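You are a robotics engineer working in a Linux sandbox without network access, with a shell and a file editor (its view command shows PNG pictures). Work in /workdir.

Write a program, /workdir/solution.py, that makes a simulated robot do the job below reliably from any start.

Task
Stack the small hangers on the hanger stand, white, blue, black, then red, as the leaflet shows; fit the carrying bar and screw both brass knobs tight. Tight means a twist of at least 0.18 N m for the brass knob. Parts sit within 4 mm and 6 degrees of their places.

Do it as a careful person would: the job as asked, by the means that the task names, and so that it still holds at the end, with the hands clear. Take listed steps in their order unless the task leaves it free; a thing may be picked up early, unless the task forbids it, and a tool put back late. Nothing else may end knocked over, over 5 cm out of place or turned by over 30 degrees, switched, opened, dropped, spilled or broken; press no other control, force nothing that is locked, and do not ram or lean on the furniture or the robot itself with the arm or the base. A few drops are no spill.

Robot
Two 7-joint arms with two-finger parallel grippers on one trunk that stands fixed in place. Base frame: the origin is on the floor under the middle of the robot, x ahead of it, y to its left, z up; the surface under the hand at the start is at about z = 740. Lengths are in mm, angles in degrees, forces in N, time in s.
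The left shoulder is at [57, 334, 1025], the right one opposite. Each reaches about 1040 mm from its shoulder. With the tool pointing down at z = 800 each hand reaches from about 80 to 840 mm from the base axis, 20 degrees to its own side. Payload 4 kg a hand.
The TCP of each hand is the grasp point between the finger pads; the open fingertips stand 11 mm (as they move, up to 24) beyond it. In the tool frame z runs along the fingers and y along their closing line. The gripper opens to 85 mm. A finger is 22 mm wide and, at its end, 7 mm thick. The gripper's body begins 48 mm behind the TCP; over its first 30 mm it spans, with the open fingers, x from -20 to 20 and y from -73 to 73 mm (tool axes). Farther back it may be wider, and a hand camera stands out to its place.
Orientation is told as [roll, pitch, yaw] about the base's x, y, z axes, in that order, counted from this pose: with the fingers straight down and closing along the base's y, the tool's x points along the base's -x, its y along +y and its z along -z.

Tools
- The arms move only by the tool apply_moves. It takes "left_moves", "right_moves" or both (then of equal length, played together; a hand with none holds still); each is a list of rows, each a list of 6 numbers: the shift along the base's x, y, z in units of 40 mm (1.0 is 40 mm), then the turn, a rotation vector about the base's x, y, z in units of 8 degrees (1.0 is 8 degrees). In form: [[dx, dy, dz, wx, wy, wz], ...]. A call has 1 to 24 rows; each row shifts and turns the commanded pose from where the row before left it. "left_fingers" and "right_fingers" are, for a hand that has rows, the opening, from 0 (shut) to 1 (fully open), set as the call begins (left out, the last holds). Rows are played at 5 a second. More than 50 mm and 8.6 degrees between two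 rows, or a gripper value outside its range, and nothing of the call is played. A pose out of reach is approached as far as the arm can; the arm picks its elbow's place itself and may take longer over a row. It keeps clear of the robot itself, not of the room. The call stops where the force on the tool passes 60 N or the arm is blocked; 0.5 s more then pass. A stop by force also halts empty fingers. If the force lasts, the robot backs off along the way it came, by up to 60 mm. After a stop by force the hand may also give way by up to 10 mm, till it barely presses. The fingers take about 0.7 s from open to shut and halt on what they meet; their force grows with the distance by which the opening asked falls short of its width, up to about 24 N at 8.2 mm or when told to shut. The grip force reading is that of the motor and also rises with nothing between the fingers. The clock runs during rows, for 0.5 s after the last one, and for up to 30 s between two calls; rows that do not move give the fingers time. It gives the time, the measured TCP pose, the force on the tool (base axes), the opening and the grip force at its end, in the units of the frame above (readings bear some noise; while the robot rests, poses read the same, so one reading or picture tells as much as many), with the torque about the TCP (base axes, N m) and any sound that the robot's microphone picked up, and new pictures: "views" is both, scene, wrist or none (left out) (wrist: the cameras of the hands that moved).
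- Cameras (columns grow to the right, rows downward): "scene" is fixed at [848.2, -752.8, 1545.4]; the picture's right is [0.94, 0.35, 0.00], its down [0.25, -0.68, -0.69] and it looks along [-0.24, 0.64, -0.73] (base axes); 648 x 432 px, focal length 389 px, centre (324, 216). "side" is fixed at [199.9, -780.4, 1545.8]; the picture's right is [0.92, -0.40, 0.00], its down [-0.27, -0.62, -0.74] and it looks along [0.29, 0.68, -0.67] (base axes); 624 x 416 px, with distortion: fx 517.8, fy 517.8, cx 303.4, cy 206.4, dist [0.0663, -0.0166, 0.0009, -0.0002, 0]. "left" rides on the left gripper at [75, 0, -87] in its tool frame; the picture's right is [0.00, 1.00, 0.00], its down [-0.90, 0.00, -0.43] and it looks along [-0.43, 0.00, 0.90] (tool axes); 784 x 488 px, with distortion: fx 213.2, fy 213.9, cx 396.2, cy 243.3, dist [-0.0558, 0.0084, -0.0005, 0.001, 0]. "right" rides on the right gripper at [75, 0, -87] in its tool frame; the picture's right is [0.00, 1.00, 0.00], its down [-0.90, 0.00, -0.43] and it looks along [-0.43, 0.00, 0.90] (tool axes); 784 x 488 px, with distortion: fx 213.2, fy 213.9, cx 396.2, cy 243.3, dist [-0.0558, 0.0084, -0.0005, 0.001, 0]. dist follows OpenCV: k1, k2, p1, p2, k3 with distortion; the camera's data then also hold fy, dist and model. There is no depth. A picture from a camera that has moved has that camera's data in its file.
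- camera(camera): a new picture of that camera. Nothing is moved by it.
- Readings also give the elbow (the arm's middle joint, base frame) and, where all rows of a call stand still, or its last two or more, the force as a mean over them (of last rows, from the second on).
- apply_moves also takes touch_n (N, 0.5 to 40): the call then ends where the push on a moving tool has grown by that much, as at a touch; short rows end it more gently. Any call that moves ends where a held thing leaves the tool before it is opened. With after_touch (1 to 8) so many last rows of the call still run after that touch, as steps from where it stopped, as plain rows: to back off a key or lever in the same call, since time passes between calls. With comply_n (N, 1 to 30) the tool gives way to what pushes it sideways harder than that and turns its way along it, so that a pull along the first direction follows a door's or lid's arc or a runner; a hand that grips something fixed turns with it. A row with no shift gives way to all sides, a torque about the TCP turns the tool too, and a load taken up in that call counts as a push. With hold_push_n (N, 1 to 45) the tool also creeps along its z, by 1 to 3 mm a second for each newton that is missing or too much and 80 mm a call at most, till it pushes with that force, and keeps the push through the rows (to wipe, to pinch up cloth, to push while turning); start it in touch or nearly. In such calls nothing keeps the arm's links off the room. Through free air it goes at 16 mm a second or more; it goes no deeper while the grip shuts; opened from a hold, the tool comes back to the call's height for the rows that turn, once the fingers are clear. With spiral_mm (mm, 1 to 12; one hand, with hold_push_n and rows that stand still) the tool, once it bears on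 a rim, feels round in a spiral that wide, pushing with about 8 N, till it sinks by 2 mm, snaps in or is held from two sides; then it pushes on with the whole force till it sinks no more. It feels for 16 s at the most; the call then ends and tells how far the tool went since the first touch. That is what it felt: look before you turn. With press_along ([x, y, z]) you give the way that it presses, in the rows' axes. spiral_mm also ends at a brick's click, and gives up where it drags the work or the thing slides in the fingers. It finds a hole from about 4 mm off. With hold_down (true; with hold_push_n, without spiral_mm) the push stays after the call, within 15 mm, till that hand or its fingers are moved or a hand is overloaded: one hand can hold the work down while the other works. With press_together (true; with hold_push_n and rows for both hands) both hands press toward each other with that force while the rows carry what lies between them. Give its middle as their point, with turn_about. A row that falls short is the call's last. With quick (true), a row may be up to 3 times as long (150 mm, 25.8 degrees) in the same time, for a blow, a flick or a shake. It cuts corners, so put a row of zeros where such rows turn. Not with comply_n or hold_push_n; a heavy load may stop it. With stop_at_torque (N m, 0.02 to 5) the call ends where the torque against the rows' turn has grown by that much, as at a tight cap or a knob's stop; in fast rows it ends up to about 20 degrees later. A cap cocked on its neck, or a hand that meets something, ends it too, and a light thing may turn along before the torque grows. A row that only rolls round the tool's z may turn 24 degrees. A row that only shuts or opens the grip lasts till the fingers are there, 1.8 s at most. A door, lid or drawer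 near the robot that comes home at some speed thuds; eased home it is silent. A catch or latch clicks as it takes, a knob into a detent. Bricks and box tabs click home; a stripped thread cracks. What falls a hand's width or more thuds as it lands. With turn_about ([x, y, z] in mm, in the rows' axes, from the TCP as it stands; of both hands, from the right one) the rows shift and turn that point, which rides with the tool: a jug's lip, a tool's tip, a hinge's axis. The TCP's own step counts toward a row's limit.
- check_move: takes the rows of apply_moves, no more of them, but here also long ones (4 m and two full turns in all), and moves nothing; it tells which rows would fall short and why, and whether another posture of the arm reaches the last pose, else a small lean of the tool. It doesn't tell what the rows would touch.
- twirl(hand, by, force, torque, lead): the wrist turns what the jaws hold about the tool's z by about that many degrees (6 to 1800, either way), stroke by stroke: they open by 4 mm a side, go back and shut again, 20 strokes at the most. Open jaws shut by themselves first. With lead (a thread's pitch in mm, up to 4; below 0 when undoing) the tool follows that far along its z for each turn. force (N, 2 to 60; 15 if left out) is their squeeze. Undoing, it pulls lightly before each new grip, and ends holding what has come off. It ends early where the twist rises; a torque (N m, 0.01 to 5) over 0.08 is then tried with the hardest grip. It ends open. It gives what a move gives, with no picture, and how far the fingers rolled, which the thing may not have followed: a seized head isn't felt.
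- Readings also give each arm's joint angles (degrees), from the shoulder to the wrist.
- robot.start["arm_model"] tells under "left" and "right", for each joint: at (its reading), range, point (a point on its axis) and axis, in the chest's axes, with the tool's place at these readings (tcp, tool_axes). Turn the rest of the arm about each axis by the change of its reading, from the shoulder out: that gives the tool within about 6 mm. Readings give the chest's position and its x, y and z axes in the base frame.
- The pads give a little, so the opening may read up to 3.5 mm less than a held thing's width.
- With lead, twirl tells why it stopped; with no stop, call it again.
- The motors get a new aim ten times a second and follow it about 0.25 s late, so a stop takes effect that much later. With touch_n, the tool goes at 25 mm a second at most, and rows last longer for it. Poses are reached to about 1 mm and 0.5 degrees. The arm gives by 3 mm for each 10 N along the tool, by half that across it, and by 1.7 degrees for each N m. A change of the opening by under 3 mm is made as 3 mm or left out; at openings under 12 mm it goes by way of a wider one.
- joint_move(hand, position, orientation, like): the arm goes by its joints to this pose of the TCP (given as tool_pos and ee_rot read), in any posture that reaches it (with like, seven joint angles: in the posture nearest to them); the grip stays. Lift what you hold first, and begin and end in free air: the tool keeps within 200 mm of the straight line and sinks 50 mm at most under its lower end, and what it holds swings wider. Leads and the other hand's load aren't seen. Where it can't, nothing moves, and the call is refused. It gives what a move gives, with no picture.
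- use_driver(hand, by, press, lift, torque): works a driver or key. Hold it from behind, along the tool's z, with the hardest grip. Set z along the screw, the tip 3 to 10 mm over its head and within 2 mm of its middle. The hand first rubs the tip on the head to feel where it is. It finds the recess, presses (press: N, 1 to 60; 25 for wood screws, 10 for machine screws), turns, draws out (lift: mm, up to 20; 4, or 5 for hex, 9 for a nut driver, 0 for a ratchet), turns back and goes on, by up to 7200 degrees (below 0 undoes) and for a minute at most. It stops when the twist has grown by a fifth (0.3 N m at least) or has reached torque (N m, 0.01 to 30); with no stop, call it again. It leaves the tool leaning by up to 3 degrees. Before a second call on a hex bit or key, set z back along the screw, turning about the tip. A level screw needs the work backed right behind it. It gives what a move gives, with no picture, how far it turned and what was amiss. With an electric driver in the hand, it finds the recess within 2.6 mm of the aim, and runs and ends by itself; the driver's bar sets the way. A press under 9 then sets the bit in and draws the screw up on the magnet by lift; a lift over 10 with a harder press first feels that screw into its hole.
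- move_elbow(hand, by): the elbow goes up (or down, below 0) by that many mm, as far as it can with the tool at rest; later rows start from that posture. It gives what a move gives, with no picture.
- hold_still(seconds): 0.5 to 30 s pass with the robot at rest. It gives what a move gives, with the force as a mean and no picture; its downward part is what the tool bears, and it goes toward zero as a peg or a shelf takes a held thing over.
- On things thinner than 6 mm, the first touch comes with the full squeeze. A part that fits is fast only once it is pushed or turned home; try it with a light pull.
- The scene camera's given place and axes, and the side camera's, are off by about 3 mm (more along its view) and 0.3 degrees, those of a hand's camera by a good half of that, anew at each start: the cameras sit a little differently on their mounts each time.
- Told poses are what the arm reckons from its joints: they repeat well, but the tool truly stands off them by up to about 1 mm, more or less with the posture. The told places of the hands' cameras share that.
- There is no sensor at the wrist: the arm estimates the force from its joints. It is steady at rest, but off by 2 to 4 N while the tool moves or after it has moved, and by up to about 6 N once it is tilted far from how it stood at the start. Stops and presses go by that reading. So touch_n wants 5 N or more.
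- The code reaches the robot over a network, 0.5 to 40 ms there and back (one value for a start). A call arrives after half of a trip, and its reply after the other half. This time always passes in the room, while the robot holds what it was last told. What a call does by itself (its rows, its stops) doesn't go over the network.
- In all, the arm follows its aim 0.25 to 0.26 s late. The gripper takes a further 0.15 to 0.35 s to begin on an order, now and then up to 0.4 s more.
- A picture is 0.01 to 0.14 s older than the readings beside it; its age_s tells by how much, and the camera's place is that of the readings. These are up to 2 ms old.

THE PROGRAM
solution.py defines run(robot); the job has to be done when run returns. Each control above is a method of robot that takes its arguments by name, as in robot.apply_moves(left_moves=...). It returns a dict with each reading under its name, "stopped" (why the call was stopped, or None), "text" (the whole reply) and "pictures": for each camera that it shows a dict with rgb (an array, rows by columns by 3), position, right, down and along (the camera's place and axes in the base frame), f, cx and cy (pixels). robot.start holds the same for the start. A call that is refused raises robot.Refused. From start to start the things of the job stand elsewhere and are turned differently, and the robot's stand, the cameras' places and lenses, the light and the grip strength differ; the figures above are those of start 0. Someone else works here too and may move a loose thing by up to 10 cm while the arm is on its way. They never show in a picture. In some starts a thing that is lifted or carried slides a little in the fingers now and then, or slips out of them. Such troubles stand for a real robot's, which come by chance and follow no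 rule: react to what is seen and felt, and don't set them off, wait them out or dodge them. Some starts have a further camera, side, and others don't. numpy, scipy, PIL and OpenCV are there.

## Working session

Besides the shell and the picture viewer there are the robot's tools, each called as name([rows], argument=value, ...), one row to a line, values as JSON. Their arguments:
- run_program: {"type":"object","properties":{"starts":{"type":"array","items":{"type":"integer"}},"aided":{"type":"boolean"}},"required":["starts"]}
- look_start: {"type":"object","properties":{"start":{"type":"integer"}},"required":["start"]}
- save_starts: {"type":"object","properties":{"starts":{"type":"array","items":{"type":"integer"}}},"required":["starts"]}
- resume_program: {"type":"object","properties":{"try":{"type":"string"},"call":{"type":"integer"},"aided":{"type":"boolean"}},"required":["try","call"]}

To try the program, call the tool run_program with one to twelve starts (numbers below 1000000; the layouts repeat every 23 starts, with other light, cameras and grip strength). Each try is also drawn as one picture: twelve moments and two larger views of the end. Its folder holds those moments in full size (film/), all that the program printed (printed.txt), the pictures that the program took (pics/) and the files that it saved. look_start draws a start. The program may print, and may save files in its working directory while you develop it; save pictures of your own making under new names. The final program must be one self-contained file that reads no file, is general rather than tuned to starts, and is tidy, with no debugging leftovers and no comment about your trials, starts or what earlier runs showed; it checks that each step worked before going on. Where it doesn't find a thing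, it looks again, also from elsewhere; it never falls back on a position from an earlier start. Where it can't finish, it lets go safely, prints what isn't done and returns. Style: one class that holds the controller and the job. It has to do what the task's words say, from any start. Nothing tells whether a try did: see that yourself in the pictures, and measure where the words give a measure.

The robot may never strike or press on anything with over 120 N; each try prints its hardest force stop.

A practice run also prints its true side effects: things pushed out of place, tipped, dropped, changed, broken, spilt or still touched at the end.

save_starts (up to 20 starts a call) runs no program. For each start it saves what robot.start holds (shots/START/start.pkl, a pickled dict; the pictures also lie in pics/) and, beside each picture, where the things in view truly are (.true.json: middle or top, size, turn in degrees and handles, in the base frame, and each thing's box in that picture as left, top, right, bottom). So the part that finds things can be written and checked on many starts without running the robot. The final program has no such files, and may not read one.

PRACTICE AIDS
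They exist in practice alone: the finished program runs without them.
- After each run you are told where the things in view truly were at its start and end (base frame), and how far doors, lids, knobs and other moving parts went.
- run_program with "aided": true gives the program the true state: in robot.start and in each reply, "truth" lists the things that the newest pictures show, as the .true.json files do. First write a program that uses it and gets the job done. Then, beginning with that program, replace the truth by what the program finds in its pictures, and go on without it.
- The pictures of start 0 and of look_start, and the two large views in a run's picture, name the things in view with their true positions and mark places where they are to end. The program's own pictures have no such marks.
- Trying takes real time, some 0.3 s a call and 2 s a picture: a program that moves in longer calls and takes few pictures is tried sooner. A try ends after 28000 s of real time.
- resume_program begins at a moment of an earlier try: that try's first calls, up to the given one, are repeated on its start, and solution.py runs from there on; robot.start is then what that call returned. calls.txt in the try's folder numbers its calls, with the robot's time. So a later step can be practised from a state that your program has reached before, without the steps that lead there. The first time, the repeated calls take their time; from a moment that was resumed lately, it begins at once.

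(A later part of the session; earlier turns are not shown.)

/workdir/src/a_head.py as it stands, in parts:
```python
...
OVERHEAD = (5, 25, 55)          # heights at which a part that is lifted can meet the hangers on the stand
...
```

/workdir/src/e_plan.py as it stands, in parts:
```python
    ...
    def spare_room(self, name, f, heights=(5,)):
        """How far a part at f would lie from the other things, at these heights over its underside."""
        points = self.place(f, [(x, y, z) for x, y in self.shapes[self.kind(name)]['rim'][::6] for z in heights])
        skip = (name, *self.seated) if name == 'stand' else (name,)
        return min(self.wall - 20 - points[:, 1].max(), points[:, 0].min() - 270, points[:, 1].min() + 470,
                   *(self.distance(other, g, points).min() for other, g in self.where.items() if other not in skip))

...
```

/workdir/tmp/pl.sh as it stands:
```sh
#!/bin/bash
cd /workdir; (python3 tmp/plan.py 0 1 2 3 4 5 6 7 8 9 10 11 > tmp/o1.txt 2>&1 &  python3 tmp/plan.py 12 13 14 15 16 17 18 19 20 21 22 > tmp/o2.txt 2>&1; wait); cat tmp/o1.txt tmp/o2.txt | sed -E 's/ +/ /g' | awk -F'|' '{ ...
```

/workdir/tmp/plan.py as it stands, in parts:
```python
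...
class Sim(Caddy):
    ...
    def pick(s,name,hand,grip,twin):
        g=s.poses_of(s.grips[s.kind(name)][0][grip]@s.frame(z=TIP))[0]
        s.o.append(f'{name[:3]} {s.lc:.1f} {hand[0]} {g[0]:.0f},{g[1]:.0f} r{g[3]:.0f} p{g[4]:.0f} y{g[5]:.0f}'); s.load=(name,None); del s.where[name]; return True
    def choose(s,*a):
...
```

```bash
cd /workdir && python3 - <<'EOF'
s=open('tmp/plan.py').read()
s=s.replace("""s.o.append(f'{name[:3]} {s.lc:.1f} {hand[0]}""","""s.o.append(f'{name[:3]} ov{s.spare_room(name,s.where[name],OVERHEAD):.0f} {s.lc:.1f} {hand[0]}""")
open('tmp/plan.py','w').write(s)
EOF
tmp/pl.sh; grep -o "[a-z]* ov-\?[0-9] " tmp/o1.txt tmp/o2.txt | sort | uniq -c
```

```text
0| bar ov38 2.4 r 0,0 r11 p20 y4 | PUT [420. 0.] 
1| bar ov56 1.3 l 0,0 r-5 p20 y-2 
2| bar ov-4 1.1 l -25,0 r5 p-10 y-1 
3| PUT [460. 0.] | bar ov26 2.6 l 0,0 r-11 p20 y-4 
4| bar ov27 3.5 r -35,0 r-11 p-28 y5 
5| bar ov-4 1.8 r -45,0 r5 p20 y2 
6| SLIDE bar l [818. 162. 779. 0. -30. -60.] by [ 0. 90.] | bar ov23 2.8 l 0,0 r-11 p20 y-4 
7| PUT [460. 0.] | SLIDE bar l [861. 119. 779. -0. -30. -45.] by [-112. 160.] | bar ov-2 0.6 l 0,0 r0 p20 y0 
8| bar ov21 3.9 l -45,0 r10 p-10 y-2 
9| bar ov36 0.8 l 0,0 r0 p20 y0 | PUT [460. 0.] 
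10| bar ov-2 3.5 r -55,0 r-6 p-28 y3 | PUT [460. -40.] 
11| bar ov-4 2.3 r -55,0 r-6 p-28 y3 
12| PUT [460. 0.] | SLIDE bar r [ 810. -67. 779. 0. -30. -300.] by [-52. -74.] | bar ov17 2.6 r -55,0 r0 p-28 y0 
13| bar ov26 3.1 l -25,0 r10 p-10 y-2 
14| bar ov44 0.9 l 0,0 r-5 p20 y-2 
15| bar ov18 2.3 l -45,0 r6 p-28 y-3 
16| bar ov26 1.1 r -35,0 r-5 p-10 y1 
17| SLIDE bar l [851. 38. 778. 0. -40. -60.] by [-86. 123.] | bar ov-4 0.9 l 0,0 r-5 p20 y-2 | PUT [460. 0.] 
18| bar ov0 2.3 r -25,0 r-10 p-10 y2 | PUT [460. 0.] 
19| bar ov57 1.2 l -35,0 r5 p-10 y-1 
20| bar ov2 1.6 l -25,0 r-5 p20 y-2 
21| SLIDE bar r [ 794. -91. 779. 0. -30. -300.] by [ -0. -150.] | bar ov25 1.5 r 0,0 r6 p28 y3 
22| bar ov28 1.8 r 0,0 r6 p28 y3 
      2 tmp/o1.txt:bar ov-2 
      3 tmp/o1.txt:bar ov-4 
      1 tmp/o1.txt:bla ov5 
      1 tmp/o1.txt:red ov-2 
      1 tmp/o1.txt:red ov1 
      1 tmp/o1.txt:whi ov-9 
      1 tmp/o1.txt:whi ov2 
      1 tmp/o1.txt:whi ov6 
      1 tmp/o2.txt:bar ov-4 
      1 tmp/o2.txt:bar ov0 
      1 tmp/o2.txt:bar ov2 
      1 tmp/o2.txt:red ov7 
```

```bash
cd /workdir; ls; cmp solution.py solution_042.py && echo same; wc -l solution.py src/*.py; ls runs | tail -20
```

```text
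__pycache__
mk.sh
pics
runs
shots
solution.py
solution_033.py
solution_042.py
src
src_bak1
src_bak2
src_bak3
src_bak4
src_bak5
src_bak6
start0
tmp
same
  1510 solution.py
    57 src/a_head.py
    21 src/a_init.py
   121 src/b_geom.py
   290 src/c_see.py
   206 src/d_move.py
   115 src/e_plan.py
   219 src/f_find.py
   477 src/g_job.py
     4 src/z_run.py
  3020 total
035_start50
036_start45
037_start45
038_start50
039_start42
040_start35
041_start36
042_start58
042_start59
042_start60
042_start61
042_start62
042_start63
042_start64
042_start65
042_start66
042_start67
042_start68
042_start69
043_start63
```

```bash
cd /workdir; cat src/g_job.py
```

```text
    # ------------------------------------------------------------------ handling parts

    def seat(self, name, post=1):
        """A part's frame in the stand's when it is in place."""
        if name in HANGERS:
            return self.frame(z=PLATE + HEIGHT['hanger'] * HANGERS.index(name))
        return self.frame(z=SHOULDER) if name == 'bar' else self.frame(post * POST, 0, SHOULDER + HEIGHT['bar'])

    def apart(self, name, f, g):
        """How far (mm) and by how much of a turn (degrees) two frames of a part differ."""
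        change = np.linalg.inv(f) @ g
        turn = 0 if name in KNOBS else np.abs([self.heading(twin) for twin in self.twins(name, change)]).min()
        return np.linalg.norm(change[:3, 3]), max(turn, self.lean(change))

    def lower(self, hand, pose, pace=4):
        """Comes down gently till the pose or a touch. Returns the height that is left."""
        self.move(hand, pose, pace=pace, touch_n=7, rest=1)
        return self.pose(hand)[2] - pose[2]

    def lift_off(self, hand):
        """Lifts the load straight up, or first draws it out from under what overhangs it. Returns the way."""
        low, up = self.shifted(hand, z=2.5), np.array([0, 0, 42, 0, 0, 0])

        def cost(out):
            level, upward = self.steps([low, out], 3, 5), self.steps([out + up / 4, out + 1.8 * up], 4, 5)
            beside, overhead = (self.room(poses, WIDTH[self.kind(self.load[0])], load=self.load).min()
                                for poses in (level, upward))
            return (np.linalg.norm(out - low) / 20 + 3 * max(3 - beside, 0) + max(16 - overhead, 0) ** 2 / 12
                    + 3 * self.strain(hand, np.array([out, out + up])).max())

        ways = itertools.product((12, 25, 40, 60, 85, 110), np.radians(range(0, 360, 30)))
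        out = min(low, *(low + np.r_[far * np.cos(a), far * np.sin(a), 0, 0, 0, 0] for far, a in ways), key=cost)
        self.move(hand, low, out, out + up, pace=10)
        return low, out

    def pick(self, name, hand, grip, twin):
        """Takes a part from where it lies. Returns False if it has to be planned anew."""
        kind, expected = self.kind(name), self.twins(name, self.where[name])[twin]
        taking = self.grips[kind][0][grip]
        self.tried.append((name, hand, grip))
        self.travel(hand, self.pose_for(hand, self.frame(z=45) @ expected @ taking), OPENING[kind])
        found = self.locate(name, hand, 130)
        shift, turn = self.apart(name, expected, found)
        if shift > 8 or turn > 5:
            self.tried.pop()
            return False
        source = min(self.twins(name, found), key=lambda f: np.linalg.norm(f - expected))
        pose = self.pose_for(hand, source @ taking)
        self.settle(hand, pose + (0, 0, 26, 0, 0, 0))
        if self.lower(hand, pose) > 2.5:
            raise RuntimeError(f'the fingers met something over the {name}')
        if not -3.5 < self.grip(hand, 0) - WIDTH[kind] < 3:
            raise RuntimeError(f'the fingers did not close on the {name}')
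        x, _, z = (np.linalg.inv(self.tool(self.pose(hand))) @ source @ taking)[:3, 3]
        self.load = name, self.frame(x, 0, z) @ np.linalg.inv(taking)
        del self.where[name]
        low, out = self.lift_off(hand)
        if self.measure_load(self.look(hand), False) is not None:
            return True
        for back in (out, low, pose):
            self.lower(hand, back)
        self.let_go(hand, 45)
        self.locate(name, hand, 130)
        return False

    def over(self, hand, goal, rise):
        """The hand's pose that holds its load so high over the goal."""
        return self.pose_for(hand, self.frame(z=rise) @ goal @ np.linalg.inv(self.load[1]))

    def let_go(self, hand, rise):
        kind = self.kind(self.load[0])
        self.where[self.load[0]] = self.tool(self.pose(hand)) @ self.load[1]
        self.load = None
        self.grip(hand, OPENING[kind])
        self.move(hand, self.shifted(hand, z=rise), pace=15)

    def put_down(self, hand, goal, rise=45):
        """Lays the load on the table, coming from so high over it."""
        name = self.load[0]
        self.travel(hand, self.over(hand, goal, rise))
        if self.measure_load(self.look(hand), False) is not None:
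            self.move(hand, self.over(hand, goal, 12), pace=15)
        self.lower(hand, self.over(hand, goal, -.5))
        self.let_go(hand, 45)
        self.locate(name, hand, 60)

    def aim(self, hand, seat):
        """Brings the load over the studs. Returns its goal, from pictures that show it together with the stand."""
        rise = STUD + 12 - seat[2, 3]
        for _ in range(4):
            self.travel(hand, self.viewpoint(hand, self.over(hand, self.where['stand'] @ seat, rise)))
            far = self.look(hand)
            self.measure_load(far)
            before = self.where['stand']
            stand = self.find('stand', [far], 130)
            if stand is None:
                raise RuntimeError('the stand is not where it was')
            if self.apart('stand', before, stand)[0] > 15:
                continue
            self.travel(hand, self.over(hand, stand @ seat, rise))
            near = self.look(hand)
            self.measure_load(near)
            _, _, share = self.fit('stand', stand, [near], (1.5, 1.5, 1, .1, .1, .5))
            if share > .35:
                starts = [stand @ self.frame(y=(a + b) / 2, yaw=np.degrees((a - b) / 2 / POST))
                          for a, b in itertools.product((0, -2, 2), repeat=2)]
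                self.note('stand', self.fit('stand', stand, [far, near], ON_TABLE, starts, radii=(2, 1.5, 1.5))[0])
                return self.where['stand'] @ seat
        raise RuntimeError('the stand cannot be measured')

    def next_shift(self, holes, misses):
        """The shift from the goal that most likely brings a part's holes (places along its x) over the studs.

        Each of the misses is a shift that failed, with which of the holes went on.
        """
        def fit(shifts):
            x, y, yaw = (errors[:, None, None] - shifts[:, None]).T
            return 1 / (1 + np.exp(4 * (np.hypot(x, y + np.radians(yaw) * np.array(holes)[:, None, None]) - 1)))

        steps = np.arange(-3.5, 3.6, .5)
        errors = np.array(list(itertools.product(steps, steps, (0, -.3, .3, -.6, .6) if any(holes) else (0,))))
        belief = np.exp(-((errors / (1.4, 1.1, .3)) ** 2).sum(1) / 2)
        for shift, went_on in misses:
            chance = fit(np.array([(*shift[:2, 3], self.heading(shift))]))[:, 0]
            belief *= (np.where(np.array(went_on)[:, None], chance, 1 - chance) + .05).prod(0)
        x, y, yaw = errors[(fit(errors).prod(0) @ belief).argmax()]
        return self.frame(x, y, yaw=yaw)

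    def held(self, hand):
        """Where the load is now, by a new picture."""
        self.measure_load(self.look(hand), False)
        return self.tool(self.pose(hand)) @ self.load[1]

    def press(self, hand, goal):
        """Lowers the load till it bears on something. Returns whether that is at the height of its goal."""
        beyond = self.shifted(hand, z=(goal - self.tool(self.pose(hand)) @ self.load[1])[2, 3] - 8)
        return any(2 < self.lower(hand, beyond, 2.5) < 12 for _ in range(2))

    def swing_bar(self, hand, goal, now):
        """Swings the bar about the stud that it is on, step by step, till its raised end drops over the other."""
        pivot = self.frame(*self.place(now, (-POST * np.sign(now[2, 0]), 0, 0)))
        askew, tool = self.heading(np.linalg.inv(goal) @ now), self.tool(self.pose(hand))
        for angle in (0, .4, -.4, .8, -.8, 1.2, -1.2, 1.6, -1.6):
            pose = self.pose_for(hand, pivot @ self.frame(yaw=angle - askew) @ np.linalg.inv(pivot) @ tool)
            self.move(hand, self.shifted(hand, z=3), pose + (0, 0, 3, 0, 0, 0), pace=3, rest=1)
            if self.lower(hand, pose - (0, 0, 6, 0, 0, 0), 2.5) < 2:
                return
        self.let_go(hand, 45)       # lifted askew, it could lock on the stud and take the stand along
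        raise RuntimeError('the bar does not go over its second stud')

    def press_bar(self, hand, goal):
        """Works the bar down once it is on one stud at least. Returns whether it is seen at its goal."""
        for _ in range(3):
            self.press(hand, goal)
            now = self.held(hand)
            away, turn = self.apart('bar', goal, now)
            if away < 6 and turn < 2.3:
                return True
            if abs(now[2, 0]) > .06:
                self.swing_bar(hand, goal, now)
        return False

    def thread_on(self, hand, seat, misses):
        """Lowers a hanger or the bar over both posts to its seat. Returns False, lifted clear, if it catches."""
        name, goal = self.load[0], self.aim(hand, seat)
        depth, pace = (SHOULDER - 20, 4) if name in HANGERS else (STUD - 9, 2)
        aim = goal @ self.next_shift((POST, -POST), misses)
        self.settle(hand, self.over(hand, aim, STUD + 6 - seat[2, 3]))
        short = self.lower(hand, self.over(hand, aim, depth - seat[2, 3]), pace)
        shift = np.linalg.inv(goal) @ self.tool(self.pose(hand)) @ self.load[1]
        away, turn = self.apart(name, self.frame(z=depth - seat[2, 3]) @ aim, self.held(hand))
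        if name == 'bar':
            home = (short <= 2 or turn > 3) and self.press_bar(hand, goal)
        else:
            home = short <= 2 and turn <= 3 and away <= 5 and self.press(hand, goal)
        if not home:
            ends = self.place(self.held(hand), [(POST, 0, 0), (-POST, 0, 0)])[:, 2] - TABLE
            misses.append((shift, ends < ends.max() - 13))
            self.move(hand, self.shifted(hand, z=STUD + 15 - ends.min()), pace=4)
        return home

    def confirm(self, hand, name, seat):
        """Makes sure that a part is in its seat, if need be from more than one place."""
        for back in (0, 50, -40):
            pose = self.pose_for(hand, self.frame(z=abs(back) / 2) @ self.tool(self.pose(hand)) @ self.frame(back))
            if back and self.strain(hand, pose[None])[0] < 1:
                self.travel(hand, pose)
            view = self.look(hand)
            if back or name in KNOBS:
                self.find('stand', [view], 40)
            if self.in_seat(name, seat, [view]):
                self.seated[name], self.where[name] = seat, self.where['stand'] @ seat
                return
        raise RuntimeError(f'the {name} is not seen in its place')

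    def mount_flat(self, hand, seat):
        name, misses = self.load[0], []
        while not self.thread_on(hand, seat, misses):
            if len(misses) == 6:
                raise RuntimeError(f'the {name} does not go over the posts')
        self.let_go(hand, max(45, STUD - 30 - seat[2, 3]))
        self.confirm(hand, name, seat)

    def find_stud(self, hand, seat):
        """A knob's seat as a close picture of its stud shows it, or None."""
        goal = self.where['stand'] @ seat
        above = self.tool(self.over(hand, goal, STUD + 15 - seat[2, 3]))
        poses = np.array([self.pose_for(hand, above @ self.frame(-back)) for back in (40, 30, 20, 10, 0)])
        self.travel(hand, poses[np.maximum(self.strain(hand, poses), 1).argmin()])
        view = self.look(hand)
        self.measure_load(view)
        starts = [self.frame(x, y) @ goal for x, y in itertools.product((0, -2.5, 2.5), repeat=2)]
        f, count, share = self.fit('stud', goal, [view], (3, 3, .3, .01, .01, .01), starts, tuple(self.where),
                                   radii=(3, 2, 2, 1.5, 1.5, 1.5))
        return f if share > .55 and count > 10 else None

    def start_knob(self, hand, seat):
        """Tries the knob in the hand on its stud, spot by spot, till it drops on."""
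        misses = []
        for _ in range(14):
            held, goal = self.load[1], self.find_stud(hand, seat)
            if goal is None:
                rough = self.aim(hand, seat)
                goal = self.find_stud(hand, seat)
                goal = rough if goal is None else goal
            if len(misses) == 7 or self.apart(self.load[0], held, self.load[1])[0] > 1.5:
                misses = []         # they say little once the knob has slid in the fingers
            aim = goal @ self.next_shift((0,), misses)
            self.settle(hand, self.over(hand, aim, STUD + 3 - seat[2, 3]))
            if self.lower(hand, self.over(hand, aim, 4), 1.5) < 5.8:
                return
            misses.append((np.linalg.inv(goal) @ self.tool(self.pose(hand)) @ self.load[1], [False]))
            self.move(hand, self.shifted(hand, z=16), pace=8)
        raise RuntimeError(f'the {self.load[0]} does not go on its stud')

    def tighten(self, hand, name, seat):
        """Turns the knob between the open fingers till the twist has risen twice with the thread run down."""
        rolled, stops = 0, 0
        while stops < 2 and rolled < 2.5 * THREAD:
            x, y, _, _, _, yaw = self.pose(hand)
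            self.move(hand, np.array([x, y, TABLE + seat[2, 3] + TIP + 6, 0, 0, yaw]), rest=1)
            stopped = self.call('twirl', hand=hand, by=180 if stops >= 1 else 720, force=30, torque=TWIST, lead=PITCH)
            rolled += max(abs(self.last['fingers rolled']), 30)
            if stopped:
                stops += 1 if rolled > THREAD and 'torque' in stopped else .4
        self.move(hand, self.shifted(hand, z=45), pace=15, gap=OPENING['knob'])
        self.confirm(hand, name, seat)
        self.tight.add(name)

    def return_to_knob(self, name):
        """Brings an open hand around a knob that sits on its stud. Returns the hand."""
        goal = self.where[name]
        costs = {hand: self.put_costs(hand, name, goal)[0] for hand in HANDS}
        hand = min(HANDS, key=lambda h: costs[h].min())
        pose = self.pose_for(hand, self.twins(name, goal)[costs[hand].argmin()] @ self.grips['knob'][0][0])
        self.travel(hand, pose + (0, 0, 45, 0, 0, 0), OPENING['knob'])
        pose[:2] = self.place(self.locate('stand', hand, 40), self.seated[name][:3, 3])[:2]
        self.settle(hand, pose + (0, 0, 34, 0, 0, 0))
        if self.lower(hand, pose + (0, 0, 3, 0, 0, 0)) > 3:
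            raise RuntimeError(f'the fingers met something over the {name}')
        return hand

    def mount_knob(self, hand, seat):
        name = self.load[0]
        self.start_knob(hand, seat)
        self.where[name], self.load = self.where['stand'] @ seat, None
        self.grip(hand, OPENING['knob'])
        self.tighten(hand, name, seat)

    def slide(self, name, hand, pose, shift):
        """Draws a part over the table: the stand held by a post, another with the shut fingers pressed on its top."""
        expected, held = self.where[name], name == 'stand'
        gap, rise = (OPENING['stand'], 70) if held else (0, 45)
        self.travel(hand, pose + (0, 0, rise, 0, 0, 0), gap)
        found = self.locate(name, hand, 130)
        away, turn = self.apart(name, expected, found)
        if away > 8 or turn > 4:
            return
        pose = pose + np.r_[found[:2, 3] - expected[:2, 3], 0, 0, 0, 0]
        if held:
            self.lower(hand, pose)
            self.grip(hand, 0)
        else:
            self.settle(hand, pose + (0, 0, 10, 0, 0, 0))
            self.move(hand, pose - (0, 0, 2.5, 0, 0, 0), pace=3, rest=1)
        self.move(hand, self.shifted(hand, *shift), pace=5, rest=1)
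        self.grip(hand, gap)
        self.move(hand, self.shifted(hand, z=rise + 5), pace=15)
        self.note(name, self.frame(*shift) @ found)
        self.locate(name, hand, 130)

    # ------------------------------------------------------------------ the job

    def shortfall(self, stand, margin):
        """By how much the arms are too short to stand upright over the two studs."""
        poses = np.c_[self.place(stand, [(x, 0, STUD + 42) for x in (POST, -POST)]), np.zeros((2, 3))]
        return np.maximum(margin - np.max([self.posture(hand, poses)[0] for hand in HANDS], 0), 0).sum()

    def bring_stand(self):
        """Draws the stand a little nearer by a post if the knobs could not be turned where it is."""
        for _ in range(4):
            stand = self.where['stand']
            if 'bar' in self.seated or self.shortfall(stand, 11) == 0:
                return
            options, least = [], min(6, self.spare_room('stand', stand) - 1)
            for x, angle, length in itertools.product((POST, -POST), np.radians(range(0, 360, 20)), (15, 25, 35, 45)):
                shift = length * np.array([np.cos(angle), np.sin(angle), 0])
                lead, trail = self.place(stand, [(x, 0, 0), (-x, 0, 0)])
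                along = (lead + shift - trail) * np.sign(x)
                after = self.frame(*lead + shift, yaw=np.degrees(np.arctan2(along[1], along[0]))) @ self.frame(-x)
                if shift @ (lead - trail) > -.3 * length * POST and self.spare_room('stand', after) > least:
                    options.append((self.shortfall(after, 18) + length / 5, (x, 0, SHOULDER - 27), shift))
            for cost, spot, shift in sorted(options, key=lambda option: option[0])[:20]:
                plan = self.draw_plan('stand', [spot], shift)
                if plan[0] < np.inf and cost < self.shortfall(stand, 18):
                    self.slide('stand', *plan[1:], shift)
                    break

    def ease(self, name, put_costs, cost):
        """Slides a hanger or the bar to where it is taken at less than this cost. Returns whether it can."""
        spots = [(0, -13, 10), (0, 64, 10)] if name in HANGERS else [(x, 0, 13) for x in (0, 45, -45, 90, -90)]
        options = []
        for shift in self.slides(name, 210):
            f = self.frame(*shift) @ self.where[name]
            covered = max(25 - self.spare_room(name, f, OVERHEAD), 0) / 12
            options.append((self.choose(name, f, put_costs)[0] + 1 + np.linalg.norm(shift) / 150 + covered, shift))
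        for after, shift in sorted(options, key=lambda option: option[0]):
            plan = self.draw_plan(name, spots, shift) if after < cost else (np.inf,)
            if plan[0] < np.inf:
                self.slide(name, *plan[1:], shift)
                return True
        return False

    def topple_bar(self):
        """Rolls the bar from its narrow side onto its face, with the fingertips on its top."""
        f, options = self.where['bar'], []
        spots = [(x, WIDTH['bar'] / 2, HEIGHT['bar'] / 2) for x in (0, 45, -45, 90, -90)]
        for shift in (30 * f[:3, 2], -30 * f[:3, 2]):
            cost, *plan = self.draw_plan('bar', spots, shift)
            options.append((cost - min(self.spare_room('bar', self.frame(*shift) @ f), 40) / 10, plan, shift))
        cost, plan, shift = min(options, key=lambda option: option[0])
        if cost == np.inf:
            raise RuntimeError('the bar lies on its side, out of reach')
        self.slide('bar', *plan, shift)

    def relay(self, name, put_costs):
        """Carries a part to a free place from which it can be taken to its seat."""
        headings = [0] if name in KNOBS else range(0, 360, 45)
        for goal in itertools.islice(self.free_places(name, headings), 40):
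            if self.choose(name, goal, put_costs)[0] < 4:
                plan = self.choose(name, self.where[name], self.both_hands(name, goal))
                if plan[0] < np.inf:
                    if self.pick(name, *plan[1:4]):
                        self.put_down(plan[1], self.twins(name, goal)[plan[4]])
                    return
        raise RuntimeError(f'the {name} cannot be reached')

    def set_upright(self, name):
        """Turns a knob that has tipped over back onto its foot, if need be by way of its side."""
        for _ in range(6):
            if self.setbacks or self.lean(self.where[name]) > 20:
                self.examine(name)
            if self.lean(self.where[name]) < 20:
                return
            places = itertools.islice(self.free_places(name, [0], 90), 0, 16, 4)
            goals = [self.knob_at(place, *way) for place in places for way in ((0, 0), (85, 90), (85, -90))]
            plans = [self.choose(name, self.where[name], self.both_hands(name, goal)) for goal in goals]
            plan, goal = min(zip(plans, goals), key=lambda option: option[0][0] + self.lean(option[1]) / 15)
            if plan[0] < np.inf and self.pick(name, *plan[1:4]):
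                self.put_down(plan[1], self.twins(name, goal)[plan[4]])
        raise RuntimeError(f'the {name} could not be set upright')

    def fetch(self, name, seat):
        """Gets a part into a hand that can take it to its seat. Returns the hand, and the seat as it will be met."""
        for _ in range(8):
            put_costs = self.both_hands(name, self.where['stand'] @ seat)
            plan = self.choose(name, self.where[name], put_costs)
            if name == 'bar' and self.lean(self.where[name]) > 70:
                self.topple_bar()
            elif plan[0] > 4.5 and name not in KNOBS and self.ease(name, put_costs, plan[0]):
                continue
            elif plan[0] == np.inf:
                self.relay(name, put_costs)
            elif self.pick(name, *plan[1:4]):
                return plan[1], self.twins(name, seat)[plan[4]]
        raise RuntimeError(f'the {name} could not be taken')

    def free_posts(self):
        taken = [np.sign(self.seated[knob][0, 3]) for knob in KNOBS if knob in self.seated]
        return [post for post in (1, -1) if post not in taken]

    def seat_for(self, name):
        """A part's seat; for a knob one that is free, and best so that each knob is near the hand that needs it."""
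        stand = self.where['stand']
        toward = (self.where[name] - self.where.get(KNOBS[name == KNOBS[0]], stand))[1, 3] * stand[1, 0]
        return self.seat(name, max(self.free_posts(), key=lambda post: post * toward))

    def clear_way(self, name):
        """Moves away a knob that lies on the stand, where the hangers are to hang over it, or close by the bar."""
        def in_the_way(knob):
            places = [(HANGERS[0], self.where['stand'])] + [(name, self.where[name])] * (name == 'bar')
            return min(self.distance(*place, self.where[knob][:3, 3]) for place in places) < 40

        for knob in KNOBS:
            if name in (HANGERS[0], 'bar') and knob in self.where and in_the_way(knob):
                self.set_upright(knob)
                if in_the_way(knob):
                    self.relay(knob, self.both_hands(knob, self.where['stand'] @ self.seat_for(knob)))

    def install(self, name):
        if name not in self.where:
            self.survey()
        if name not in self.seated:
            if name in KNOBS:
                self.set_upright(name)
            self.bring_stand()
            self.clear_way(name)
            hand, seat = self.fetch(name, self.seat_for(name))
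            (self.mount_knob if name in KNOBS else self.mount_flat)(hand, seat)
        elif name in KNOBS and name not in self.tight:
            self.tighten(self.return_to_knob(name), name, self.seated[name])

    def free_hands(self):
        """Lays down what a hand still holds and takes both hands out of the way."""
        for hand in sorted(HANDS, key=lambda h: self.pose(h)[2]):
            if not self.holds(hand):
                self.load = None
                wider = np.clip(self.last[hand + '_finger_gap'] + 8, 28, 85)
                self.grip(hand, wider if self.pose(hand)[2] < 900 else 30)
            rise = np.clip(905 - self.pose(hand)[2], 0, 130 if self.load else 60)
            self.move(hand, self.shifted(hand, z=rise), pace=10)
            if self.load:
                self.lay_aside(hand)
            self.park(hand)

    def lay_aside(self, hand):
        """Lays the load on the nearest free place, from high enough for one that hangs askew."""
        name, rise = self.load[0], 45 if self.load[0] in KNOBS else 110
        now = self.tool(self.pose(hand)) @ self.load[1]
        places = itertools.islice(self.free_places(name, self.heading(now) + np.array([0, 45, -45, 90, -90])), 60)
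        goal = min(places, key=lambda f: np.linalg.norm(f[:2, 3] - now[:2, 3]) / 300 + self.visit_costs(
            hand, (f @ np.linalg.inv(self.load[1]))[None], rise, OPENING[self.kind(name)], ())[0])
        self.put_down(hand, goal, rise)

    def withdraw(self):
        """Leaves the hands empty and clear; a load that can't be carried off is set down where it is."""
        for last_resort in (False, False, True):
            try:
                hand = min(HANDS, key=lambda h: self.pose(h)[2])
                if last_resort and self.holds(hand):
                    self.lower(hand, self.shifted(hand, z=TABLE + TIP - self.pose(hand)[2]))
                    self.let_go(hand, 60)
                return self.free_hands()
            except self.troubles as trouble:
                self.report(trouble)

    def undone(self):
        return [name for name in ORDER if name not in (self.tight if name in KNOBS else self.seated)]

    def report(self, trouble):
        print(f'At {self.last["time"]:.0f} s: {trouble}.')

    def run(self):
        """Does the job, and after a setback looks things over and takes it up again."""
        while self.undone() and self.setbacks.count(self.undone()[0]) < TRIES:
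            try:
                if self.setbacks:
                    self.free_hands()
                self.survey()
                for name in self.undone():
                    self.install(name)
            except self.troubles as trouble:
                self.report(trouble)
                self.setbacks.append(self.undone()[0])
        self.withdraw()
        left = ', '.join(self.undone())
        print(f'Not done: {left}.' if left else 'All parts are seated and both knobs are tight.')
```

```bash
cd /workdir; cat src/a_head.py src/a_init.py src/d_move.py
```

```text
"""Builds the hanger caddy: four hangers on the stand, the carrying bar, two brass knobs screwed tight.

Lengths are in mm and angles in degrees. A frame is a 4 x 4 matrix. A hand's pose is the vector
(x, y, z, roll, pitch, yaw), with the yaw unwrapped. A part's frame has its origin on the underside, midway
between the posts, holes or corners, x along that line and y toward the hook or the stand's apex.
"""
import itertools

import cv2
import numpy as np
from scipy import fft
from scipy.spatial.transform import Rotation

HANDS = ('left', 'right')
HANGERS = ('white', 'blue', 'black', 'red')
KNOBS = ('first knob', 'second knob')
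ORDER = HANGERS + ('bar',) + KNOBS
TRIES = 7                       # for each part

TABLE = 740.0
POST = 122.0                    # posts, holes and hanger corners lie this far from the middle
PLATE, SHOULDER, STUD = 20.0, 95.0, 121.0       # heights on the stand
PITCH, THREAD = 1.25, 1900      # of the studs, and the least turn by which a knob can reach the bar
TWIST = 0.3                     # N m, asked of the wrist so that the knob is sure to get its 0.18
HEIGHT = {'hanger': 10.0, 'bar': 13.0, 'knob': 23.0, 'stand': PLATE}
MIDDLE = {'hanger': (0, 40, 5), 'bar': (0, 0, 6.5), 'knob': (0, 0, 11)}
KNOB_LIES = {0: 11.0, 47: 14.0, 85: 13.5, 180: 12.0}       # the leans at which a knob can rest, and its middle's height
OVERHEAD = (5, 25, 55)          # heights at which a part that is lifted can meet the hangers on the stand

CELL = 3.0                      # of the map of the table
MAP_X, MAP_Y = np.arange(200, 1010, CELL), np.arange(-660, 780, CELL)

# The mix of red, green and blue (in units of the table's) that is higher inside a part than around it.
CONTRAST = {'white': (0, 0, 1), 'blue': (-1, 0, .6), 'black': (-1, 0, 0), 'red': (1, -1.6, 0),
            'wood': (0, -1, 0), 'brass': (.4, .4, -1.2), 'steel': (0, .5, .5), 'bore': (-1, -1, 0)}
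ANY = (0, 0, 0)                 # for an edge that may have any contrast

# Edges of a fully open finger pad that the hand's camera sees, in the tool frame.
PAD_EDGES = np.array([[(9.7, 47.5, 10), (9.7, 44, 10)], [(7, 42, 10), (-6, 42.1, 10)],
                      [(-11, 42.8, 4), (-11, 42.8, -24)], [(-10.6, 43.5, -25.9), (-10.6, 45.5, -25.9)]])
# How far a fitted frame may stray: shifts along and turns about x, y and z.
ON_TABLE, TIPPED, PROPPED = (8, 8, 1.5, .15, .15, 4), (8, 8, 1, 3, 3, 15), (10, 10, 15, 8, 8, 6)
IN_HAND = {'hanger': (6, .5, 1, .7, 1.5, .7), 'bar': (2, .7, 1.5, 3, 3, 1), 'knob': (.5, .3, 4, .3, 1, .1)}

TIP = 23.5                      # the fingertips stand this far beyond the TCP when they hold something
OPENING = {'hanger': 28.0, 'bar': 38.0, 'knob': 44.0, 'stand': 36.0}    # of the fingers, to take a part or let it go
WIDTH = {'hanger': 8.0, 'bar': 26.0, 'knob': 28.0}
SIDE = {'left': 1, 'right': -1}
# The hand behind its fingers, as balls (x, y, z, radius) in the tool frame.
HAND_BALLS = np.array([(81, 0, -99, 21), (58, 30, -155, 22), (58, -30, -155, 22), (-50, 10, -100, 24),
                       (-50, -10, -100, 24), (0, 30, -62, 24), (0, -30, -62, 24), (0, 0, -90, 42), (0, 0, -150, 46),
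                       (0, 0, -230, 48), (0, 0, -310, 55)], float)


class Caddy:
    """The controller and the job."""

    def __init__(self, robot):
        self.robot, self.last = robot, robot.start
        self.shapes = self.make_shapes()
        self.mount = {}             # each hand's camera in its tool frame
        self.lens = {}              # and its last view, for its optics
        self.where = {}             # frames of the things that lie or stand somewhere
        self.seated = {}            # frames, in the stand's, of the parts that were seen in their seats
        self.tight = set()          # the knobs that are screwed home
        self.load = None            # the name of the part in a hand and its frame in the tool's
        self.wall = 520.0           # at the table's left end; taken to be near till it is seen
        self.tried = []             # the (part, hand, grip) of each pick that was begun
        self.setbacks = []          # the part that was due each time something went wrong
        self.troubles = (RuntimeError, ValueError, LookupError, robot.Refused)
        self.shoulder, self.links = {}, {}
        for hand in HANDS:
            model = robot.start['arm_model'][hand]
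            joints = np.array([model['point'][1], model['point'][3], model['point'][5], model['tcp']])
            self.shoulder[hand] = robot.start['chest position'] + joints[0] @ np.array(robot.start['chest axes'])
            self.links[hand] = np.linalg.norm(np.diff(joints, axis=0), axis=1)
        self.grips = {kind: self.make_grips(kind) for kind in WIDTH}

    # ------------------------------------------------------------------ moving

    def call(self, control, **arguments):
        self.last = getattr(self.robot, control)(**arguments)
        return self.last['stopped']

    def posture(self, hand, poses):
        """With the elbow up: the arm's unused length, the wrist's bend, and its twist (unwrapped like the yaw)."""
        upper, fore, reach = self.links[hand]
        axes = Rotation.from_euler('xyz', poses[:, 3:], degrees=True).as_matrix()
        camera, back = -axes[:, :, 0], axes[:, :, 2]
        arm = poses[:, :3] + back * reach - self.shoulder[hand]
        length = np.linalg.norm(arm, axis=1)[:, None]
        along = arm / length
        up = (0, 0, 1) - along * along[:, 2:]
        foot = (upper ** 2 - fore ** 2 + length ** 2) / 2 / length
        rise = np.sqrt(np.maximum(upper ** 2 - foot ** 2, 0))
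        forearm = (arm - foot * along - rise * up / np.linalg.norm(up, axis=1)[:, None]) / fore
        bend = np.degrees(np.arccos(np.clip(-(forearm * back).sum(1), -1, 1)))
        twist = np.degrees(np.arctan2((np.cross(forearm, camera) * back).sum(1), (forearm * camera).sum(1)))
        rough = poses[:, 5] + 180 - np.degrees(np.arctan2(arm[:, 1], arm[:, 0]))
        return upper + fore - length[:, 0], bend, -SIDE[hand] * (rough + self.wrap(twist - rough))

    def unwrapped(self, hand, poses, twist=0.0):
        """The same poses, with the yaw on the turn at which the last joint stands nearest to `twist`."""
        poses = np.array(poses, float)
        flat = poses.reshape(-1, 6)
        flat[:, 5] += 360 * SIDE[hand] * np.round((self.posture(hand, flat)[2] - twist) / 360)
        return poses

    def pose(self, hand):
        return self.unwrapped(hand, self.read_pose(self.last, hand), self.last[hand + '_joint angles'][6])

    def pose_for(self, hand, tool):
        return self.unwrapped(hand, self.poses_of(tool)[0])

    def strain(self, hand, poses):
        """How awkward poses are for the arm: 0 when easy, 1 at the most that it should be asked."""
        spare, bend, twist = self.posture(hand, poses)
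        outward = 140 if hand == 'left' else 155        # the elbow swings out as the last joint nears its end
        to_other = np.linalg.norm(poses[:, :2] - self.parked(HANDS[hand == 'left'])[:2], axis=1)
        return np.max([0 * spare, (48 - spare) / 40, (spare - 420) / 40, (42 - bend) / 20, (bend - 97) / 15,
                       (twist - outward + 50) / 50, (-twist - 105) / 50, (330 - to_other) / 100], 0)

    def room(self, poses, gap, skip=(), load=None):
        """For each pose, the least distance of the hand and its load from the things around and the wall."""
        tip = np.interp(gap, (0, 34, 60, 85), (24, 23.4, 19.5, 11))
        balls = [(x, side * y, z, 0) for x in (-11, -4, 4, 11) for y in (gap / 2, gap / 2 + 7)
                 for z in (tip, tip - 14) for side in (1, -1)]
        balls += [(0, side * y, z, r) for side in (1, -1)
                  for y, z, r in ((gap / 2 + 9, tip - 32, 11), (gap / 3 + 27, tip - 50, 16), (gap / 4 + 40, -48, 16))]
        balls = np.r_[balls, HAND_BALLS]
        if load:
            kind = self.kind(load[0])
            rim = self.shapes[kind]['rim'][::8]
            for z in (0, HEIGHT[kind]):
                balls = np.r_[balls, np.c_[self.place(load[1], np.c_[rim, np.full(len(rim), z)]), np.zeros(len(rim))]]
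        axes = Rotation.from_euler('xyz', poses[:, 3:], degrees=True).as_matrix() * (-1, 1, -1)
        points = poses[:, None, :3] + balls[:, :3] @ axes.transpose(0, 2, 1)
        d = np.minimum(self.wall - points[..., 1], 8 * (points[..., 2] - balls[:, 3] - TABLE) + balls[:, 3])
        for name, f in self.where.items():
            if name not in skip:
                d = np.minimum(d, self.distance(name, f, points) - (8 if name == 'leaflet' else 0))
        return (d - balls[:, 3]).min(1)

    @staticmethod
    def steps(path, length, angle):
        """Poses along a path, at most so far apart."""
        poses = [path[0]]
        for a, b in zip(path, path[1:]):
            n = int(np.ceil(max(np.linalg.norm(b[:3] - a[:3]) / length, np.linalg.norm(b[3:] - a[3:]) / angle, 1e-6)))
            poses += [a + (b - a) * (i + 1) / n for i in range(n)]
        return np.array(poses)

    def rows(self, poses):
        turns = Rotation.from_euler('xyz', poses[:, 3:], degrees=True)
        turns = (turns[1:] * turns[:-1].inv()).as_rotvec(degrees=True)
        return np.c_[np.diff(poses[:, :3], axis=0) / 40, turns / 8].tolist()

    def move(self, hand, *path, pace=40, gap=None, rest=0, **how):
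        """Moves through the poses in straight lines. Returns whether a touch ended it."""
        rows = self.rows(self.steps([self.pose(hand), *path], pace, 8)) if path else []
        rows += [[0.0] * 6] * rest
        if gap is not None:
            how[hand + '_fingers'] = gap / 85
        for i in range(0, len(rows), 24):
            stopped = self.call('apply_moves', **{hand + '_moves': rows[i:i + 24]}, **how)
            if stopped and 'touch_n' in how and 'as was asked' in stopped:
                return True
            if stopped:
                raise RuntimeError(f'the {hand} arm stopped: {stopped}')
        return False

    def shifted(self, hand, x=0.0, y=0.0, z=0.0):
        return self.pose(hand) + (x, y, z, 0, 0, 0)

    def settle(self, hand, pose):
        """Comes down to a pose in two steps, so that the second takes out the error of the first."""
        self.move(hand, pose + (0, 0, 4, 0, 0, 0), pace=15, rest=1)
        self.move(hand, pose, pace=15, rest=1)
        if (np.abs(pose - self.pose(hand)) > (2, 2, 3, 1.5, 1.5, 1)).any():
            raise RuntimeError(f'the {hand} hand does not reach its aim')

    def grip(self, hand, gap):
        self.move(hand, gap=gap, rest=5)
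        return self.last[hand + '_finger_gap']

    def holds(self, hand):
        return self.load is not None and self.last[hand + '_finger_gap'] > WIDTH[self.kind(self.load[0])] - 4

    def route(self, hand, goal, gap):
        """Poses that lead to the goal within the arm's reach and clear of everything."""
        start = self.pose(hand)
        ends, small = np.array([start, goal]), self.load is not None and self.load[0] in KNOBS
        at_ends = self.room(ends, gap, load=self.load) - 2
        limit = max(1.1, self.strain(hand, ends).max() + .05)

        def above(pose, z, inward):
            toward = self.shoulder[hand][:2] - pose[:2]
            return np.r_[pose[:2] + toward * inward / np.linalg.norm(toward), max(z, pose[2]), pose[3:]]

        def trouble(path):
            poses = self.steps(path, 12, 5)
            away = np.linalg.norm(poses[:, None, :2] - ends[:, :2], axis=-1)
            margin = np.minimum((at_ends + away / 4).min(1), 32 if self.load else 15)
            overboard = max(0, min(330, *ends[:, 0]) - poses[:, 0].min()) if self.load else 0
            return (np.maximum(self.strain(hand, poses) - limit, 0).max() * 100 + overboard / 50
                    + np.maximum((margin - self.room(poses, gap, load=self.load)) / np.maximum(margin, 8), 0).max() * 8)

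        def length(path):       # a knob is best not carried over the stand, where it could fall in among the hangers
            poses = self.steps(path, 20, 4)
            x, y, _ = self.place(np.linalg.inv(self.where['stand']), poses[:, :3]).T if small else (POST, 0, 0)
            return len(poses) + 8 * np.sum((np.abs(x) < POST - 30) & (y > -30) & (y < 95 - .45 * np.abs(x)))

        def in_reach(path):
            rows = self.rows(self.steps(path, 250, 60))
            return 'fall short' not in self.robot.check_move(**{hand + '_moves': rows})['text']

        paths = [[start, goal]]
        for z, a, b in itertools.product((850, 925, 980), (0, 50, 130), (0, 50, 130)):
            paths.append([start, above(start, z, a), above(goal, z, b), goal])
            for x, y in ((520, 250), (450, 100)):
                turn = (x, SIDE[hand] * y, max(z, 925))
                paths.append(paths[-1][:2] + [np.r_[turn, start[3:]], np.r_[turn, goal[3:]]] + paths[-1][-2:])
        if small:
            for end, ys in itertools.product((190, -190), ((-50,), (30,), (100,), (100, -50), (-50, 100))):
                corners = self.place(self.where['stand'], [(end, y, 0) for y in ys])[:, :2]
                middle = np.r_[ends[:, 2].max(), ends[:, 3:].mean(0)]
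                paths.append([start, *(np.r_[corner, middle] for corner in corners), goal])
        second_best = []
        for path in sorted(paths, key=length):
            bad = trouble(path)
            if bad == 0 and in_reach(path):
                return path[1:]
            if 0 < bad < 5:
                second_best.append((bad, path))
        for _, path in sorted(second_best, key=lambda option: option[0]):
            if in_reach(path):
                return path[1:]
        raise RuntimeError(f'there is no clear way for the {hand} hand')

    def travel(self, hand, goal, gap=None):
        """Takes a hand to a pose in free air, after the other one has made way."""
        other = HANDS[hand == 'left']
        if np.linalg.norm(self.pose(other)[:3] - self.parked(other)[:3]) > 50:
            self.park(other)
        self.follow(hand, goal, gap)

    def follow(self, hand, goal, gap):
        """Goes the route in short legs, minding the elbow between them."""
        for _ in range(2):
            path = self.route(hand, goal, max(self.last[hand + '_finger_gap'], gap or 0))
            poses = self.steps([self.pose(hand), *path], 30 if self.load else 40, 7.5)[1:]
            for leg in np.array_split(poses, (len(poses) + 7) // 8):
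                self.move(hand, *leg, pace=45, gap=gap, rest=1)
                self.mind_elbow(hand)
            if (np.abs(goal - self.pose(hand)) < (8, 8, 8, 3, 3, 3)).all():
                return
        raise RuntimeError(f'the {hand} hand does not reach its aim')

    def parked(self, hand):
        y = min(470, self.wall - 105) if hand == 'left' else -480
        return self.unwrapped(hand, (290, y, 1080, 0, 0, 190 * SIDE[hand]))

    def mind_elbow(self, hand):
        """Brings the elbow up when it has drifted sideways, and turns back a shoulder that is wound round."""
        pose, joints, elbow = self.pose(hand), self.last[hand + '_joint angles'], self.last[hand + '_elbow']
        twist = self.posture(hand, pose[None])[2][0]
        x, y, _ = self.place(self.tool(pose), (0, 0, -self.links[hand][2])) - self.shoulder[hand]
        aside = (elbow - self.shoulder[hand]) @ (-y, x, 0) / np.hypot(x, y)
        if min(abs(joints[0]), abs(joints[2])) > 70 and abs(twist) < 160 and pose[2] > 980 and not self.load:
            self.call('joint_move', hand=hand, position=list(pose[:3]), orientation=list(self.wrap(pose[3:])),
                      like=[0, 0, 0, joints[3], 0, joints[5], twist])
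        elif abs(aside) > 90 or aside > 30 and elbow[1] > self.wall - 190:
            self.call('move_elbow', hand=hand, by=150)

    def park(self, hand):
        self.follow(hand, self.parked(hand), 30)

    def look(self, hand):
        self.move(hand, rest=1, views='wrist')
        if self.load and not self.holds(hand):
            raise RuntimeError(f'the {self.load[0]} has left the hand')
        self.lens[hand] = self.make_view(self.last, hand)
        return self.lens[hand]
```

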